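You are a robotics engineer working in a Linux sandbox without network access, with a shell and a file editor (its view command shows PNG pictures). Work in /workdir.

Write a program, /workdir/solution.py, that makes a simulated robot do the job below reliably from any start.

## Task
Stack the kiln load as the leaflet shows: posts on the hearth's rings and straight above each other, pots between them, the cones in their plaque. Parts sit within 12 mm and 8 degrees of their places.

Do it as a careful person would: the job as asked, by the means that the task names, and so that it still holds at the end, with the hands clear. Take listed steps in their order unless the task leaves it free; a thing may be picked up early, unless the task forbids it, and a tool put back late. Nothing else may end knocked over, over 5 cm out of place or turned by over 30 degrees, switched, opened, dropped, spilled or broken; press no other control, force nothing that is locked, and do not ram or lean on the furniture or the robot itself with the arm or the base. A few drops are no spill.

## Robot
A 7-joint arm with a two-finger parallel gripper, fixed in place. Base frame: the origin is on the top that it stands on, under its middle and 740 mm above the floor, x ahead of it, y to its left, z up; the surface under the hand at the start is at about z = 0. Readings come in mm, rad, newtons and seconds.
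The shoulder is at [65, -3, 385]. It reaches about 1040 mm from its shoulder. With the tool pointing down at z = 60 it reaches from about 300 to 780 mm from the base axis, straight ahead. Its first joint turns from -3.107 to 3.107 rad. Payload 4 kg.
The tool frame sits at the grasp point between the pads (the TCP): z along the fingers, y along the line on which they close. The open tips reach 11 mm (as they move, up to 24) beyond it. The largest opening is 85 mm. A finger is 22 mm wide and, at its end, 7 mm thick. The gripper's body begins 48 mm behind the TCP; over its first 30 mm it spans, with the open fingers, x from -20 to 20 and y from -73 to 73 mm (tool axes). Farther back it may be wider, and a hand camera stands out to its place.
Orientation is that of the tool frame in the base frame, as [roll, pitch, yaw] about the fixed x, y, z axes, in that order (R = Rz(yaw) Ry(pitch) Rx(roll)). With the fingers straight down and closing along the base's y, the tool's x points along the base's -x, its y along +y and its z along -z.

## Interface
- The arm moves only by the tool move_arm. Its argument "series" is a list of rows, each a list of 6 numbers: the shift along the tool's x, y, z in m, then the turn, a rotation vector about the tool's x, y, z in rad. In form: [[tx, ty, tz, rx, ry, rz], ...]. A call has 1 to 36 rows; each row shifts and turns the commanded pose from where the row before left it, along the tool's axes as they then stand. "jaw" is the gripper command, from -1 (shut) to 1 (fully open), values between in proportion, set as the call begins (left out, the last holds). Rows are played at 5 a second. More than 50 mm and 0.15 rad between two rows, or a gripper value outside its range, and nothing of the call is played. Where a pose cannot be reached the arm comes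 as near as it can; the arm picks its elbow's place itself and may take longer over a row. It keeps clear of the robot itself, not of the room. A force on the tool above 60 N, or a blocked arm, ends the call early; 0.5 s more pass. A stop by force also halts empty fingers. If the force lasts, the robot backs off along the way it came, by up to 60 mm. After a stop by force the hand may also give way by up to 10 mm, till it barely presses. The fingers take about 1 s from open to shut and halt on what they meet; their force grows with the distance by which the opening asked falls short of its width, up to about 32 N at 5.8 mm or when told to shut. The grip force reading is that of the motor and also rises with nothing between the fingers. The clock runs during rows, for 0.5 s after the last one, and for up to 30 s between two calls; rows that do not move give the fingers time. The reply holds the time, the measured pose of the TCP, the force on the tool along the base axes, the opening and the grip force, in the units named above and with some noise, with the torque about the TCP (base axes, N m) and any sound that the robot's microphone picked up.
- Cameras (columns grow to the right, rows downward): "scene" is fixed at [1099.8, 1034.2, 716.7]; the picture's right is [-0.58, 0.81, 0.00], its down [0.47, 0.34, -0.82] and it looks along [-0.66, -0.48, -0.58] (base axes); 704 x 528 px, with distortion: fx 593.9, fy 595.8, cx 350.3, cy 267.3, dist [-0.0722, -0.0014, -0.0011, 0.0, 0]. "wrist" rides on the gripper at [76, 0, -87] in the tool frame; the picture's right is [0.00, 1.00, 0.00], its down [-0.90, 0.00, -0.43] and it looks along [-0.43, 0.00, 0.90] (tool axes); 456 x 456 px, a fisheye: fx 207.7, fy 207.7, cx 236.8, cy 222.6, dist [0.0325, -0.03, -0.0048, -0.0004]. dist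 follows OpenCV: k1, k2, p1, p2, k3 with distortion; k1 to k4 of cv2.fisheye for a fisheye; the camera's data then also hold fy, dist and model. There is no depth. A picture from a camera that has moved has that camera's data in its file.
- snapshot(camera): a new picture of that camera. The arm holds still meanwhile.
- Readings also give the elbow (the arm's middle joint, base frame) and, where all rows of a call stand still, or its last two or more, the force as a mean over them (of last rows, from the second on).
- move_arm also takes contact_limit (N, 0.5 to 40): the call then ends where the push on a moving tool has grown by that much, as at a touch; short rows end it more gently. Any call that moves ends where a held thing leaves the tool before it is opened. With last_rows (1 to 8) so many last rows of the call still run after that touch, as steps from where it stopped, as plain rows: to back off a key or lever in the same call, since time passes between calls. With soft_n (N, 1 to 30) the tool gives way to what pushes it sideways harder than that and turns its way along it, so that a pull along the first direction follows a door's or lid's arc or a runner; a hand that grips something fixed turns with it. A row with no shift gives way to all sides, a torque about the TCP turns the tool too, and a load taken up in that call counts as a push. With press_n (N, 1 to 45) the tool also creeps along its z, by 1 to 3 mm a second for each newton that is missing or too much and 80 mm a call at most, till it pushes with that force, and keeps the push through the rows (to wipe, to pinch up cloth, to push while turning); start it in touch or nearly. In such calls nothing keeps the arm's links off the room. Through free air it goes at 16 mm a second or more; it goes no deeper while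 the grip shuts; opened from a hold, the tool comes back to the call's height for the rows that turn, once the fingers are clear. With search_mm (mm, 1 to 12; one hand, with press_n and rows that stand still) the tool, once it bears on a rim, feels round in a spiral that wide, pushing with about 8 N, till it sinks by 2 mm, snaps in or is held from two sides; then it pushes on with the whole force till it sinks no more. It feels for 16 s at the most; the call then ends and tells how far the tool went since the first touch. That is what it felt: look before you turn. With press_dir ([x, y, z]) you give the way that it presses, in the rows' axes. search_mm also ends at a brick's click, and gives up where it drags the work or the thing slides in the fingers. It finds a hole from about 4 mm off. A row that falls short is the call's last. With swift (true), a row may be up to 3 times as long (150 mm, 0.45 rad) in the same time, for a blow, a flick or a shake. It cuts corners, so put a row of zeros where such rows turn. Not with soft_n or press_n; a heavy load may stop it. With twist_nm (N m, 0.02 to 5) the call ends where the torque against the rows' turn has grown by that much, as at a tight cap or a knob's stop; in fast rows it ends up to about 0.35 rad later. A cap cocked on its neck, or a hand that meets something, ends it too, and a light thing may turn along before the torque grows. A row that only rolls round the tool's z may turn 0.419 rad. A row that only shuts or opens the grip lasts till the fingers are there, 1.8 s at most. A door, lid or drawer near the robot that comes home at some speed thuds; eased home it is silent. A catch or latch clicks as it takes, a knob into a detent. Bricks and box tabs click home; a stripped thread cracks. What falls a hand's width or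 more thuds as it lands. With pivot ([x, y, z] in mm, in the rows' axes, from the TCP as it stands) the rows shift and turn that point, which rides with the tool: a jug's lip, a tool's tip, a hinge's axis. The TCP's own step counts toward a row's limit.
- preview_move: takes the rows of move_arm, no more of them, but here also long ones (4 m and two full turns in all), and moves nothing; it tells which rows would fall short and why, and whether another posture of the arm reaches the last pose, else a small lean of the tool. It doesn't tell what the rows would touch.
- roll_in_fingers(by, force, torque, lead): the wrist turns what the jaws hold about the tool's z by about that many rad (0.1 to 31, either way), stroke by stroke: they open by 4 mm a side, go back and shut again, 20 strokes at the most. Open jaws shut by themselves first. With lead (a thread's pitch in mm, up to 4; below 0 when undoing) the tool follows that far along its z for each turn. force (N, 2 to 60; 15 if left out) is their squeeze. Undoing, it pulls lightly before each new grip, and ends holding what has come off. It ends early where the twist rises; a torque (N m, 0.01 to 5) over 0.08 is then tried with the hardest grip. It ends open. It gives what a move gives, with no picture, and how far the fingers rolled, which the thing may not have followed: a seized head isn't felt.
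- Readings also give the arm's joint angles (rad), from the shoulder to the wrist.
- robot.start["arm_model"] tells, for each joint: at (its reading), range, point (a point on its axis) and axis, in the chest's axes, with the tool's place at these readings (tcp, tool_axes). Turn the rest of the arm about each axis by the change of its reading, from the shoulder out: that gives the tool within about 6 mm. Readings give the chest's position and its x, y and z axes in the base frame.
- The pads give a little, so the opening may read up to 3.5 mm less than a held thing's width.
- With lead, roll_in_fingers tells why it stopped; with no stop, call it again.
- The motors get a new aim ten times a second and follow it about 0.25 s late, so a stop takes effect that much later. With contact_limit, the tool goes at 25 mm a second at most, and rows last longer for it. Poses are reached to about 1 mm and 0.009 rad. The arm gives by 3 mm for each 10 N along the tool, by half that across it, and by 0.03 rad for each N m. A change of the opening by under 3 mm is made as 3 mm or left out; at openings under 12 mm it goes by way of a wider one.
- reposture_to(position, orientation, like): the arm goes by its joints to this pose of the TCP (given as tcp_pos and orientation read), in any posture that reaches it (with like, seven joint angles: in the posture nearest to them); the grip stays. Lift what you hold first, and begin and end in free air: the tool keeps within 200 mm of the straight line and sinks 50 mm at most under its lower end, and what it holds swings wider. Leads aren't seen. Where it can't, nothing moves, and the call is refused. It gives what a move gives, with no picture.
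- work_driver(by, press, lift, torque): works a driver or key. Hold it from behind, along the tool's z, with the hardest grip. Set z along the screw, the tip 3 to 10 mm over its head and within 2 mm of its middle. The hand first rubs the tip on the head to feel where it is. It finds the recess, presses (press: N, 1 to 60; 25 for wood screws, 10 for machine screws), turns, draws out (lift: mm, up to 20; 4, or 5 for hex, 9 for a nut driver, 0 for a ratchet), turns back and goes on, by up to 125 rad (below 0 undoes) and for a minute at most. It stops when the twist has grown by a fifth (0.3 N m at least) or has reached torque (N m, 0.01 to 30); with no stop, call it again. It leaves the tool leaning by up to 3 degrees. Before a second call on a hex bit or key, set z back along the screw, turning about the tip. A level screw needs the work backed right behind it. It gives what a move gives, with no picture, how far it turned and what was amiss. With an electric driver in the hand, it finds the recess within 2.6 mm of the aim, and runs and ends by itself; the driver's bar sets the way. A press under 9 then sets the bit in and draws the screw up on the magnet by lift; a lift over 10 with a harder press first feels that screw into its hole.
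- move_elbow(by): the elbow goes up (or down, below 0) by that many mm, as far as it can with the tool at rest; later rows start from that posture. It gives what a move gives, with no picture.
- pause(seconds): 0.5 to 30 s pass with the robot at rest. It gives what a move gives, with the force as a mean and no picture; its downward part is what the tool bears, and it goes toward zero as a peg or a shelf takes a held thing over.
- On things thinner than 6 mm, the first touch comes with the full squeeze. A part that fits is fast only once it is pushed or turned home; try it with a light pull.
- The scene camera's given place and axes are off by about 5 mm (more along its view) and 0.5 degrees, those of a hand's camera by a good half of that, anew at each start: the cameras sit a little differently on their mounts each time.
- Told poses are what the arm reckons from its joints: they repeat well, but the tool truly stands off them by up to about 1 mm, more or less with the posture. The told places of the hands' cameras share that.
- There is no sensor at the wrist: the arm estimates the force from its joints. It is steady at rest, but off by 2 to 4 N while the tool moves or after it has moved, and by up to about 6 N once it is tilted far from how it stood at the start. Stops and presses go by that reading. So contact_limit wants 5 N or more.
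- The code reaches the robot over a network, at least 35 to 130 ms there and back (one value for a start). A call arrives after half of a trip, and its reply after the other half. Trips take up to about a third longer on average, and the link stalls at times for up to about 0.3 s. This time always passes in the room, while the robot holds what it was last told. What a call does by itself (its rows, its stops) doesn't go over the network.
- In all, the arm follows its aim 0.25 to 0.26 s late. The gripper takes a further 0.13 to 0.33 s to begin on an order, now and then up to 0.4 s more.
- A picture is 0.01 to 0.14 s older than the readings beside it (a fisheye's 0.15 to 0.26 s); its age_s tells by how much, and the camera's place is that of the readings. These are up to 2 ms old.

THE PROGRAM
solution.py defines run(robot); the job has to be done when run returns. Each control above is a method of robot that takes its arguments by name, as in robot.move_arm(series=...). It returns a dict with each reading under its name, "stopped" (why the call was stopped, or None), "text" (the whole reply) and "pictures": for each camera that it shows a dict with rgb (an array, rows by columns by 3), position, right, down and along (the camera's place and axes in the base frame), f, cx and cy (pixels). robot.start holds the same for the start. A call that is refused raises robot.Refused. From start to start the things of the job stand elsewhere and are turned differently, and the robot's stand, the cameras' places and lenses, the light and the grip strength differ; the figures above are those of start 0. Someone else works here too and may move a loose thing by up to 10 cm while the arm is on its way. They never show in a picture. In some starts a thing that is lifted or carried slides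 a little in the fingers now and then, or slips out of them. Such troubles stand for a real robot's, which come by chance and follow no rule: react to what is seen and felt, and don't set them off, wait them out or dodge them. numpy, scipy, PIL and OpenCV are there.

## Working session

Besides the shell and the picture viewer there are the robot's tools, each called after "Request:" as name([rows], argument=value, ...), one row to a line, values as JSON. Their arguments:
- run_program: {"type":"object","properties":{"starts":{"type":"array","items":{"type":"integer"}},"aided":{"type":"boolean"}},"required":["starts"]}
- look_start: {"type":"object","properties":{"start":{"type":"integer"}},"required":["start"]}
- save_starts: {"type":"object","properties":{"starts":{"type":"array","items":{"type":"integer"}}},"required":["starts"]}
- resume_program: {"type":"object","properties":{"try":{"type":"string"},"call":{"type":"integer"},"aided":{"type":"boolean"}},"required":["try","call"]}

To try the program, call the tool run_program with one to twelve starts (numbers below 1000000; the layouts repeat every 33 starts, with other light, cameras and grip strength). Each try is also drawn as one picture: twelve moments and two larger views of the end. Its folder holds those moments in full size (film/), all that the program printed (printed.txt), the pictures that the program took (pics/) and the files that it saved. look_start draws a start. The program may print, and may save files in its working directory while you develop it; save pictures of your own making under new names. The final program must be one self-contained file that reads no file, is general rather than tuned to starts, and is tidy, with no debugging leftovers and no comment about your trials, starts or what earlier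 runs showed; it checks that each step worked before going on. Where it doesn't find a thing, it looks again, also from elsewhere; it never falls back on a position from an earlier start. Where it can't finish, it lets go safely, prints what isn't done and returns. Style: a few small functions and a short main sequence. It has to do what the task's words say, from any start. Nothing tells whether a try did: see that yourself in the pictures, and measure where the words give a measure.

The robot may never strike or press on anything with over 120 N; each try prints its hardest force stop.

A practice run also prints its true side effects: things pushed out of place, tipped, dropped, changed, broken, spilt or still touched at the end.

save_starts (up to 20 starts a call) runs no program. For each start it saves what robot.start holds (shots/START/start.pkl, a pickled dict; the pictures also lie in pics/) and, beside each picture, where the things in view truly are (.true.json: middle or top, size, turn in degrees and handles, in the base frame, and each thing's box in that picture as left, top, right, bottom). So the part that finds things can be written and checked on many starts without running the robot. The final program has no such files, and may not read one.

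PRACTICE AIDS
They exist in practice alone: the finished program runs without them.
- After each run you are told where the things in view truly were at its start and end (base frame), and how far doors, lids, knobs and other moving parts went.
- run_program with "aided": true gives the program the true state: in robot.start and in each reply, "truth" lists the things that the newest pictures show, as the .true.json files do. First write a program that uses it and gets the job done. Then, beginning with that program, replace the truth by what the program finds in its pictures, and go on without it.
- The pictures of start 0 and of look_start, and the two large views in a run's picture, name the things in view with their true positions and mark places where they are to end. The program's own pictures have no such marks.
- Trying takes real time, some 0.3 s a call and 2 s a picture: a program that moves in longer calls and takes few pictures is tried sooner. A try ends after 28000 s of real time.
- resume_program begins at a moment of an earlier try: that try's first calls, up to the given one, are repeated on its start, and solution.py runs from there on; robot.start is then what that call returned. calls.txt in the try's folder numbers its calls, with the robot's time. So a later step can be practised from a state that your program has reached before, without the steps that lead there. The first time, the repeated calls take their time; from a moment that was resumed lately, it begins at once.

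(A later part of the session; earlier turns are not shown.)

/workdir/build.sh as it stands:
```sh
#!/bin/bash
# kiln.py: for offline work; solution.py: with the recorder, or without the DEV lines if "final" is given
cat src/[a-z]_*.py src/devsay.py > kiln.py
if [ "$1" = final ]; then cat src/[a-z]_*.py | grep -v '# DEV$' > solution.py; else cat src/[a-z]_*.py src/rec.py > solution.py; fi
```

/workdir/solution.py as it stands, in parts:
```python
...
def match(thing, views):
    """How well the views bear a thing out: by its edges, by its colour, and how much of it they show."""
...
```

Request:
run_program(starts=[2,11,18,20,24,25,34], aided=true)

```text
start 2: the program ran to its end; ended at 152 s after 81 calls; force stops 0; side effects: kiln dish broken; picture: runs/039_start2/film.png
truly, at the start (base frame, mm): tall kiln post middle [598.0, 325.0, 42.0], turned -180.0 degrees; sake cup middle [663.0, 325.0, 35.0], turned 180.0 degrees; tall kiln post middle [593.0, 420.0, 42.0], turned -91.0 degrees; sake cup middle [663.0, 407.0, 35.0], turned -180.0 degrees; tall kiln post middle [598.0, 475.0, 42.0], turned -180.0 degrees; sake cup middle [663.0, 489.0, 35.0], turned -180.0 degrees; round kiln shelf middle [800.0, 380.0, 56.0], turned -180.0 degrees; short kiln post middle [302.0, 325.0, 32.0], turned 180.0 degrees; sauce dish middle [183.0, 274.0, 21.0], turned -105.0 degrees; short kiln post middle [302.0, 400.0, 32.0], turned 180.0 degrees; sauce dish middle [417.0, 589.0, 26.0], turned -157.0 degrees; short kiln post middle [302.0, 475.0, 32.0], turned -180.0 degrees; sauce dish middle [132.0, 628.0, 20.0], turned 109.0 degrees; round kiln shelf middle [100.0, 380.0, 56.0], turned -180.0 degrees; bud vase middle [514.0, 570.0, 43.0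], turned -67.0 degrees; bud vase middle [665.0, 572.0, 43.0], turned -116.0 degrees
truly, at the end (base frame, mm): sake cup middle [663.0, 325.0, 35.0], turned 180.0 degrees; tall kiln post middle [593.0, 420.0, 42.0], turned -91.0 degrees; sake cup middle [663.0, 407.0, 35.0], turned 180.0 degrees; tall kiln post middle [598.0, 475.0, 42.0], turned 180.0 degrees; sake cup middle [663.0, 489.0, 35.0], turned 180.0 degrees; round kiln shelf middle [800.0, 380.0, 56.0], turned 180.0 degrees; short kiln post middle [302.0, 325.0, 32.0], turned 180.0 degrees; sauce dish middle [183.0, 274.0, 21.0], turned -104.0 degrees; short kiln post middle [302.0, 400.0, 32.0], turned 180.0 degrees; sauce dish middle [419.0, 588.0, 26.0], turned -152.0 degrees; short kiln post middle [302.0, 475.0, 32.0], turned 180.0 degrees; sauce dish middle [13592.0, 8595.0, -60730.0], turned 44.0 degrees; round kiln shelf middle [100.0, 380.0, 56.0], turned 180.0 degrees; bud vase middle [516.0, 570.0, 43.0], turned -73.0 degrees; bud vase middle [665.0, 573.0, 43.0], turned -124.0 degrees; cone plaque middle [285.0, 565.0, 20.0], turned 180.0 degrees
The kiln load is stacked.

start 11: the program ran to its end; ended at 116 s after 49 calls; force stops 0; side effects: kiln vase broken; picture: runs/039_start11/film.png
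truly, at the start (base frame, mm): tall kiln post middle [598.0, 325.0, 42.0], turned -180.0 degrees; sake cup middle [664.0, 295.0, 35.0], turned 171.0 degrees; tall kiln post middle [598.0, 400.0, 42.0], turned -180.0 degrees; sake cup middle [663.0, 407.0, 35.0], turned -180.0 degrees; tall kiln post middle [598.0, 475.0, 42.0], turned -180.0 degrees; sake cup middle [663.0, 489.0, 35.0], turned -180.0 degrees; round kiln shelf middle [800.0, 380.0, 56.0], turned -180.0 degrees; short kiln post middle [302.0, 325.0, 32.0], turned 180.0 degrees; sauce dish middle [223.0, 305.0, 26.0], turned -84.0 degrees; short kiln post middle [302.0, 400.0, 32.0], turned 180.0 degrees; sauce dish middle [237.0, 407.0, 26.0], turned -180.0 degrees; short kiln post middle [302.0, 475.0, 32.0], turned 180.0 degrees; sauce dish middle [189.0, 610.0, 26.0], turned -7.0 degrees; round kiln shelf middle [100.0, 380.0, 56.0], turned -180.0 degrees; bud vase middle [693.0, 595.0, 43.0], turned 88.0 degrees; bud vase middle [818.0, 525.0, 43.0], turned -55.0 degrees
truly, at the end (base frame, mm): tall kiln post middle [598.0, 325.0, 42.0], turned -180.0 degrees; sake cup middle [664.0, 295.0, 35.0], turned 171.0 degrees; tall kiln post middle [598.0, 400.0, 42.0], turned -180.0 degrees; sake cup middle [663.0, 407.0, 35.0], turned -180.0 degrees; tall kiln post middle [598.0, 475.0, 42.0], turned -180.0 degrees; sake cup middle [663.0, 489.0, 35.0], turned -180.0 degrees; round kiln shelf middle [800.0, 380.0, 56.0], turned -180.0 degrees; short kiln post middle [302.0, 325.0, 32.0], turned -180.0 degrees; sauce dish middle [223.0, 305.0, 26.0], turned -84.0 degrees; short kiln post middle [302.0, 400.0, 32.0], turned -180.0 degrees; sauce dish middle [237.0, 407.0, 26.0], turned -180.0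 degrees; short kiln post middle [302.0, 475.0, 32.0], turned -180.0 degrees; sauce dish middle [190.0, 610.0, 26.0], turned -3.0 degrees; round kiln shelf middle [100.0, 380.0, 56.0], turned -180.0 degrees; bud vase middle [15608.0, 8576.0, -60722.0], turned -11.0 degrees; bud vase middle [818.0, 525.0, 43.0], turned -55.0 degrees
The kiln load is stacked.

start 18: the program ran to its end; ended at 102 s after 44 calls; force stops 0; side effects: kiln dish broken; picture: runs/039_start18/film.png
truly, at the start (base frame, mm): tall kiln post middle [602.0, 313.0, 42.0], turned 65.0 degrees; sake cup middle [663.0, 325.0, 35.0], turned -180.0 degrees; tall kiln post middle [598.0, 400.0, 42.0], turned -180.0 degrees; sake cup middle [663.0, 407.0, 35.0], turned -180.0 degrees; tall kiln post middle [598.0, 475.0, 42.0], turned -180.0 degrees; sake cup middle [663.0, 489.0, 35.0], turned -180.0 degrees; round kiln shelf middle [800.0, 380.0, 56.0], turned -180.0 degrees; short kiln post middle [302.0, 325.0, 32.0], turned 180.0 degrees; sauce dish middle [205.0, 294.0, 26.0], turned -81.0 degrees; short kiln post middle [302.0, 400.0, 32.0], turned 180.0 degrees; sauce dish middle [237.0, 407.0, 26.0], turned -180.0 degrees; short kiln post middle [302.0, 475.0, 32.0], turned -180.0 degrees; sauce dish middle [74.0, 629.0, 20.0], turned 55.0 degrees; round kiln shelf middle [100.0, 380.0, 56.0], turned -180.0 degrees; bud vase middle [838.0, 565.0, 43.0], turned -33.0 degrees; bud vase middle [673.0, 578.0, 43.0], turned -172.0 degrees
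truly, at the end (base frame, mm): tall kiln post middle [602.0, 313.0, 42.0], turned 65.0 degrees; sake cup middle [663.0, 325.0, 35.0], turned -180.0 degrees; tall kiln post middle [598.0, 400.0, 42.0], turned -180.0 degrees; sake cup middle [663.0, 407.0, 35.0], turned -180.0 degrees; tall kiln post middle [598.0, 475.0, 42.0], turned -180.0 degrees; sake cup middle [663.0, 489.0, 35.0], turned -180.0 degrees; round kiln shelf middle [800.0, 380.0, 56.0], turned -180.0 degrees; short kiln post middle [302.0, 325.0, 32.0], turned 180.0 degrees; sauce dish middle [205.0, 294.0, 26.0], turned -81.0 degrees; short kiln post middle [302.0, 400.0, 32.0], turned 180.0 degrees; sauce dish middle [237.0, 407.0, 26.0], turned -180.0 degrees; short kiln post middle [302.0, 475.0, 32.0], turned -180.0 degrees; sauce dish middle [13593.0, 8589.0, -60745.0], turned -44.0 degrees; round kiln shelf middle [100.0, 380.0, 56.0], turned -180.0 degrees; bud vase middle [838.0, 565.0, 43.0], turned -33.0 degrees; bud vase middle [724.0, 547.0, 43.0], turned -171.0 degrees
The kiln load is stacked.

start 20: the program ran to its end; ended at 138 s after 65 calls; force stops 0; side effects: kiln vase broken; picture: runs/039_start20/film.png
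truly, at the start (base frame, mm): tall kiln post middle [591.0, 337.0, 42.0], turned 57.0 degrees; sake cup middle [663.0, 325.0, 35.0], turned 180.0 degrees; tall kiln post middle [598.0, 400.0, 42.0], turned -180.0 degrees; sake cup middle [663.0, 407.0, 35.0], turned -180.0 degrees; tall kiln post middle [598.0, 475.0, 42.0], turned -180.0 degrees; sake cup middle [725.0, 517.0, 35.0], turned -79.0 degrees; round kiln shelf middle [800.0, 380.0, 56.0], turned -180.0 degrees; short kiln post middle [302.0, 325.0, 32.0], turned 180.0 degrees; sauce dish middle [229.0, 316.0, 26.0], turned -118.0 degrees; short kiln post middle [305.0, 420.0, 32.0], turned 163.0 degrees; sauce dish middle [234.0, 466.0, 26.0], turned 115.0 degrees; short kiln post middle [302.0, 475.0, 32.0], turned -180.0 degrees; sauce dish middle [138.0, 606.0, 26.0], turned -134.0 degrees; round kiln shelf middle [100.0, 380.0, 56.0], turned -180.0 degrees; bud vase middle [712.0, 612.0, 43.0], turned 83.0 degrees; bud vase middle [592.0, 602.0, 43.0], turned -171.0 degrees
truly, at the end (base frame, mm): tall kiln post middle [591.0, 337.0, 42.0], turned 57.0 degrees; sake cup middle [663.0, 325.0, 35.0], turned 180.0 degrees; tall kiln post middle [598.0, 400.0, 42.0], turned 180.0 degrees; sake cup middle [663.0, 407.0, 35.0], turned 180.0 degrees; tall kiln post middle [598.0, 475.0, 42.0], turned 180.0 degrees; sake cup middle [725.0, 517.0, 35.0], turned -79.0 degrees; round kiln shelf middle [800.0, 380.0, 56.0], turned 180.0 degrees; short kiln post middle [302.0, 325.0, 32.0], turned 180.0 degrees; sauce dish middle [229.0, 316.0, 26.0], turned -118.0 degrees; short kiln post middle [305.0, 420.0, 32.0], turned 163.0 degrees; sauce dish middle [234.0, 466.0, 26.0], turned 115.0 degrees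; short kiln post middle [302.0, 475.0, 32.0], turned 180.0 degrees; sauce dish middle [139.0, 605.0, 26.0], turned -134.0 degrees; round kiln shelf middle [100.0, 380.0, 56.0], turned 180.0 degrees; bud vase middle [15600.0, 8618.0, -60715.0], turned 74.0 degrees; bud vase middle [594.0, 602.0, 43.0], turned -166.0 degrees
The kiln load is stacked.

start 24: the program ran to its end; ended at 172 s after 85 calls; force stops 0; side effects: none; picture: runs/039_start24/film.png
truly, at the start (base frame, mm): tall kiln post middle [608.0, 317.0, 42.0], turned 179.0 degrees; sake cup middle [663.0, 325.0, 35.0], turned 180.0 degrees; tall kiln post middle [598.0, 400.0, 42.0], turned -180.0 degrees; sake cup middle [663.0, 407.0, 35.0], turned -180.0 degrees; tall kiln post middle [598.0, 475.0, 42.0], turned -180.0 degrees; sake cup middle [665.0, 517.0, 35.0], turned -172.0 degrees; round kiln shelf middle [800.0, 380.0, 56.0], turned -180.0 degrees; short kiln post middle [302.0, 325.0, 32.0], turned 180.0 degrees; sauce dish middle [212.0, 369.0, 26.0], turned 173.0 degrees; short kiln post middle [302.0, 400.0, 32.0], turned 180.0 degrees; sauce dish middle [398.0, 598.0, 26.0], turned -22.0 degrees; short kiln post middle [304.0, 460.0, 32.0], turned 96.0 degrees; sauce dish middle [126.0, 628.0, 20.0], turned -27.0 degrees; round kiln shelf middle [100.0, 380.0, 56.0], turned -180.0 degrees; bud vase middle [735.0, 591.0, 43.0], turned 49.0 degrees; bud vase middle [830.0, 585.0, 43.0], turned 34.0 degrees
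truly, at the end (base frame, mm): tall kiln post middle [608.0, 317.0, 42.0], turned 179.0 degrees; sake cup middle [663.0, 325.0, 35.0], turned 180.0 degrees; tall kiln post middle [598.0, 400.0, 42.0], turned 180.0 degrees; sake cup middle [663.0, 407.0, 35.0], turned 180.0 degrees; tall kiln post middle [598.0, 475.0, 42.0], turned 180.0 degrees; sake cup middle [665.0, 517.0, 35.0], turned -172.0 degrees; round kiln shelf middle [800.0, 380.0, 56.0], turned 180.0 degrees; short kiln post middle [302.0, 325.0, 32.0], turned 180.0 degrees; sauce dish middle [212.0, 369.0, 26.0], turned 173.0 degrees; short kiln post middle [302.0, 400.0, 32.0], turned 180.0 degrees; sauce dish middle [398.0, 598.0, 26.0], turned -25.0 degrees; short kiln post middle [304.0, 460.0, 32.0], turned 96.0 degrees; sauce dish middle [125.0, 633.0, 19.0], turned -32.0 degrees; round kiln shelf middle [100.0, 380.0, 56.0], turned 180.0 degrees; bud vase middle [735.0, 592.0, 43.0], turned 40.0 degrees; bud vase middle [832.0, 583.0, 43.0], turned 36.0 degrees
The kiln load is stacked.

start 25: the program ran to its end; ended at 140 s after 67 calls; force stops 0; side effects: none; picture: runs/039_start25/film.png
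truly, at the start (base frame, mm): tall kiln post middle [598.0, 325.0, 42.0], turned -180.0 degrees; sake cup middle [663.0, 325.0, 35.0], turned -180.0 degrees; tall kiln post middle [598.0, 400.0, 42.0], turned -180.0 degrees; sake cup middle [663.0, 407.0, 35.0], turned -180.0 degrees; tall kiln post middle [607.0, 466.0, 42.0], turned -173.0 degrees; sake cup middle [663.0, 489.0, 35.0], turned -180.0 degrees; round kiln shelf middle [800.0, 380.0, 56.0], turned -180.0 degrees; short kiln post middle [293.0, 334.0, 32.0], turned 32.0 degrees; sauce dish middle [230.0, 294.0, 26.0], turned -171.0 degrees; short kiln post middle [311.0, 396.0, 32.0], turned -170.0 degrees; sauce dish middle [140.0, 627.0, 21.0], turned 76.0 degrees; short kiln post middle [302.0, 475.0, 32.0], turned 180.0 degrees; sauce dish middle [213.0, 435.0, 26.0], turned -32.0 degrees; round kiln shelf middle [100.0, 380.0, 56.0], turned -180.0 degrees; bud vase middle [510.0, 605.0, 43.0], turned 180.0 degrees; bud vase middle [813.0, 575.0, 43.0], turned 92.0 degrees
truly, at the end (base frame, mm): tall kiln post middle [598.0, 325.0, 42.0], turned 180.0 degrees; sake cup middle [663.0, 325.0, 35.0], turned 180.0 degrees; tall kiln post middle [598.0, 400.0, 42.0], turned 180.0 degrees; sake cup middle [663.0, 407.0, 35.0], turned 180.0 degrees; sake cup middle [663.0, 489.0, 35.0], turned 180.0 degrees; round kiln shelf middle [800.0, 380.0, 56.0], turned 180.0 degrees; short kiln post middle [293.0, 334.0, 32.0], turned 32.0 degrees; short kiln post middle [311.0, 396.0, 32.0], turned -170.0 degrees; sauce dish middle [140.0, 638.0, 14.0], turned 68.0 degrees; short kiln post middle [302.0, 475.0, 32.0], turned 180.0 degrees; sauce dish middle [213.0, 435.0, 26.0], turned -32.0 degrees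; round kiln shelf middle [100.0, 380.0, 56.0], turned 180.0 degrees; bud vase middle [511.0, 604.0, 43.0], turned 180.0 degrees; bud vase middle [815.0, 576.0, 43.0], turned 92.0 degrees; cone plaque middle [285.0, 565.0, 20.0], turned 180.0 degrees; yellow witness cone middle [65.0, 543.0, 42.0], turned 180.0 degrees
The kiln load is stacked.

start 34: the program ran to its end; ended at 147 s after 74 calls; force stops 0; side effects: kiln dish broken; picture: runs/039_start34/film.png
truly, at the start (base frame, mm): tall kiln post middle [594.0, 312.0, 42.0], turned 73.0 degrees; sake cup middle [661.0, 310.0, 35.0], turned -93.0 degrees; tall kiln post middle [598.0, 400.0, 42.0], turned -180.0 degrees; sake cup middle [663.0, 407.0, 35.0], turned -180.0 degrees; tall kiln post middle [598.0, 475.0, 42.0], turned -180.0 degrees; sake cup middle [663.0, 489.0, 35.0], turned -180.0 degrees; round kiln shelf middle [800.0, 380.0, 56.0], turned -180.0 degrees; short kiln post middle [302.0, 325.0, 32.0], turned 180.0 degrees; sauce dish middle [208.0, 320.0, 26.0], turned -154.0 degrees; short kiln post middle [302.0, 400.0, 32.0], turned 180.0 degrees; sauce dish middle [127.0, 626.0, 21.0], turned -171.0 degrees; short kiln post middle [285.0, 462.0, 32.0], turned -149.0 degrees; sauce dish middle [415.0, 595.0, 26.0], turned 0.0 degrees; round kiln shelf middle [100.0, 380.0, 56.0], turned -180.0 degrees; bud vase middle [643.0, 583.0, 43.0], turned 62.0 degrees; bud vase middle [718.0, 603.0, 43.0], turned -32.0 degrees
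truly, at the end (base frame, mm): tall kiln post middle [594.0, 312.0, 42.0], turned 73.0 degrees; sake cup middle [661.0, 310.0, 35.0], turned -93.0 degrees; tall kiln post middle [598.0, 400.0, 42.0], turned 180.0 degrees; sake cup middle [663.0, 407.0, 35.0], turned 180.0 degrees; tall kiln post middle [598.0, 475.0, 42.0], turned 180.0 degrees; sake cup middle [663.0, 489.0, 35.0], turned 180.0 degrees; round kiln shelf middle [800.0, 380.0, 56.0], turned 180.0 degrees; short kiln post middle [302.0, 325.0, 32.0], turned 180.0 degrees; sauce dish middle [208.0, 320.0, 26.0], turned -154.0 degrees; short kiln post middle [302.0, 400.0, 32.0], turned 180.0 degrees; sauce dish middle [11613.0, 8602.0, -60738.0], turned 113.0 degrees; short kiln post middle [285.0, 462.0, 32.0], turned -149.0 degrees; sauce dish middle [415.0, 594.0, 26.0], turned -1.0 degrees; round kiln shelf middle [100.0, 380.0, 56.0], turned 180.0 degrees; bud vase middle [586.0, 556.0, 43.0], turned 58.0 degrees; bud vase middle [718.0, 602.0, 43.0], turned -34.0 degrees
The kiln load is stacked.
```

```bash
cd /workdir && cp tmp/final_v13.py solution.py && python - <<'E'
import glob,re,collections
import numpy as np
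tot=collections.Counter(); out=[]; sh=[]; slips=[]
for f in sorted(glob.glob('runs/0*/log.txt')):
    b=int(f[5:8])
    if b not in (19,21,22,24,25,27,30,32,33): continue
    kind=None; L=open(f).read().split('\n')
    for i,l in enumerate(L):
        m=re.match(r'   from (.*?) \[',l)
        if m: kind=m[1]; first=True; placed=False
        if l.startswith('   touch') and first:
            first=False; placed=True; tot[kind]+=1
            v=[float(x) for x in re.search(r'\[(.*?)\]',l)[1].split()]
            if kind!='shelf' and 'cone' not in kind and v[2]>2.5: out.append((f[5:-8],kind,round(v[2])))
            w=float(l.split()[-1])
        if kind=='shelf' and placed and l.startswith('   refit shelf'):
            placed=False; v=[float(x) for x in re.search(r'\[(.*?)\]',l)[1].split()]; sh.append((round(np.hypot(*v[:2]),1),f[5:-8],w))
        if 'left the tool' in l: slips.append((f[5:-8],kind))
print(tot); print(out); print(sorted(sh)[::-1][:14], len(sh)); print(slips)
E
```

```text
Counter({'tall post': 322, 'cup': 281, 'short post': 277, 'dish': 275, 'shelf': 201, 'vase': 185, 'plaque': 91, 'yellow cone': 91, 'orange cone': 90, 'purple cone': 90})
[('019_start121', 'tall post', 3), ('019_start121', 'short post', 6), ('019_start121', 'short post', 5), ('019_start121', 'plaque', 3), ('021_start129', 'tall post', 15), ('021_start129', 'short post', 3), ('022_start114', 'tall post', 3), ('022_start131', 'vase', 3), ('024_start2004', 'tall post', 3), ('024_start2007', 'cup', 13), ('024_start2007', 'short post', 6), ('024_start2007', 'vase', 3), ('024_start2008', 'tall post', 3), ('024_start2011', 'plaque', 3), ('025_start2004', 'cup', 6), ('025_start2012', 'tall post', 4), ('025_start2013', 'tall post', 11), ('025_start2020', 'cup', 9), ('025_start2021', 'tall post',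 23), ('027_start2023', 'cup', 7), ('027_start2024', 'vase', 5), ('027_start2024', 'vase', 8), ('027_start2030', 'cup', 9), ('027_start2030', 'short post', 4), ('027_start2032', 'tall post', 25), ('030_start1014', 'vase', 4), ('030_start2011', 'short post', 3), ('030_start2012', 'dish', 3), ('030_start2012', 'vase', 4), ('030_start3013', 'plaque', 3), ('032_start2035', 'tall post', 18), ('032_start2037', 'vase', 3), ('032_start2038', 'vase', 3), ('032_start2046', 'cup', 25), ('032_start2046', 'dish', 13), ('033_start2050', 'tall post', 3), ('033_start2057', 'short post', 3)]
[(np.float64(10.0), '030_start3013', 8.0), (np.float64(9.3), '027_start2023', 7.9), (np.float64(8.9), '024_start2011', 8.0), (np.float64(7.7), '030_start2011', 8.0), (np.float64(7.7), '024_start2007', 8.0), (np.float64(7.6), '025_start2021', 8.0), (np.float64(7.5), '025_start2012', 8.1), (np.float64(7.0), '021_start128', 8.1), (np.float64(6.9), '033_start2052', 8.1), (np.float64(6.8), '030_start2012', 8.1), (np.float64(6.6), '019_start118', 8.1), (np.float64(6.5), '027_start2030', 8.0), (np.float64(6.5), '022_start128', 8.1), (np.float64(6.4), '025_start2017', 8.2)] 201
[('021_start129', 'vase'), ('022_start114', 'plaque'), ('025_start2012', 'shelf'), ('025_start2016', 'cup'), ('025_start2020', 'vase'), ('030_start3009', 'vase'), ('032_start2035', 'dish'), ('033_start2056', 'vase')]
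```

```bash
cd /workdir && rm -rf tmp/src_v14 && cp -r src tmp/src_v14 && ./build.sh final && python -m py_compile solution.py && awk 'length>120' solution.py; grep -n -E "DEV|say\(|DROP|Recorder|open\(" solution.py; wc -l solution.py; cp solution.py tmp/final_v14.py; md5sum solution.py; diff tmp/final_v13.py solution.py
```

```text
1241 solution.py
6114f770f93b94c44eab4494a386e8ce  solution.py
835a836,853
> def way_in(arm, move, board, obstacles):
>     """Poses that bring a lifted pot in from the table's edge before it is raised, as far as there is room for that."""
>     thing, start = move.thing, shift(z=18) @ lift_off(move.thing, move.grasp)[-1]
>     excess, balls = apply(inv(board.pose), thing.middle)[1] - 75, load_balls(arm.width, thing.kind, move.hold.carrying)
>     if excess < 20 or not thing.kind.mouth:
>         return []
>     for share, aside in product((1, 0.7, 0.45), (0, 0.7, -0.7, 1.5, -1.5)):
>         step = board.pose[:3, :3] @ (aside, -1, 0) * share * excess
>         goal = shift(*step) @ start
>         poses = np.array(through([start, goal, shift(z=150) @ goal], 10))
>         postures = arm.postures(poses, arm.joints[4])
>         slack = arm.slack(postures) * forearm_free(arm, postures, obstacles)
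>         if (board.under(thing.middle + step, -5) and slack.min() > 0.1 and gaps(poses, balls, obstacles).min() > 10
>                 and route(arm, arm.joints[4], goal, shift(z=ABOVE) @ move.release, balls, obstacles)):
>             return [start, goal]
>     return []
> 
> 
1133c1151
<     arm.go(*lift_off(thing, move.grasp), step=15)
---
>     arm.go(*lift_off(thing, move.grasp), *way_in(arm, move, bench.board, bench.scenery(thing)), step=15)
```

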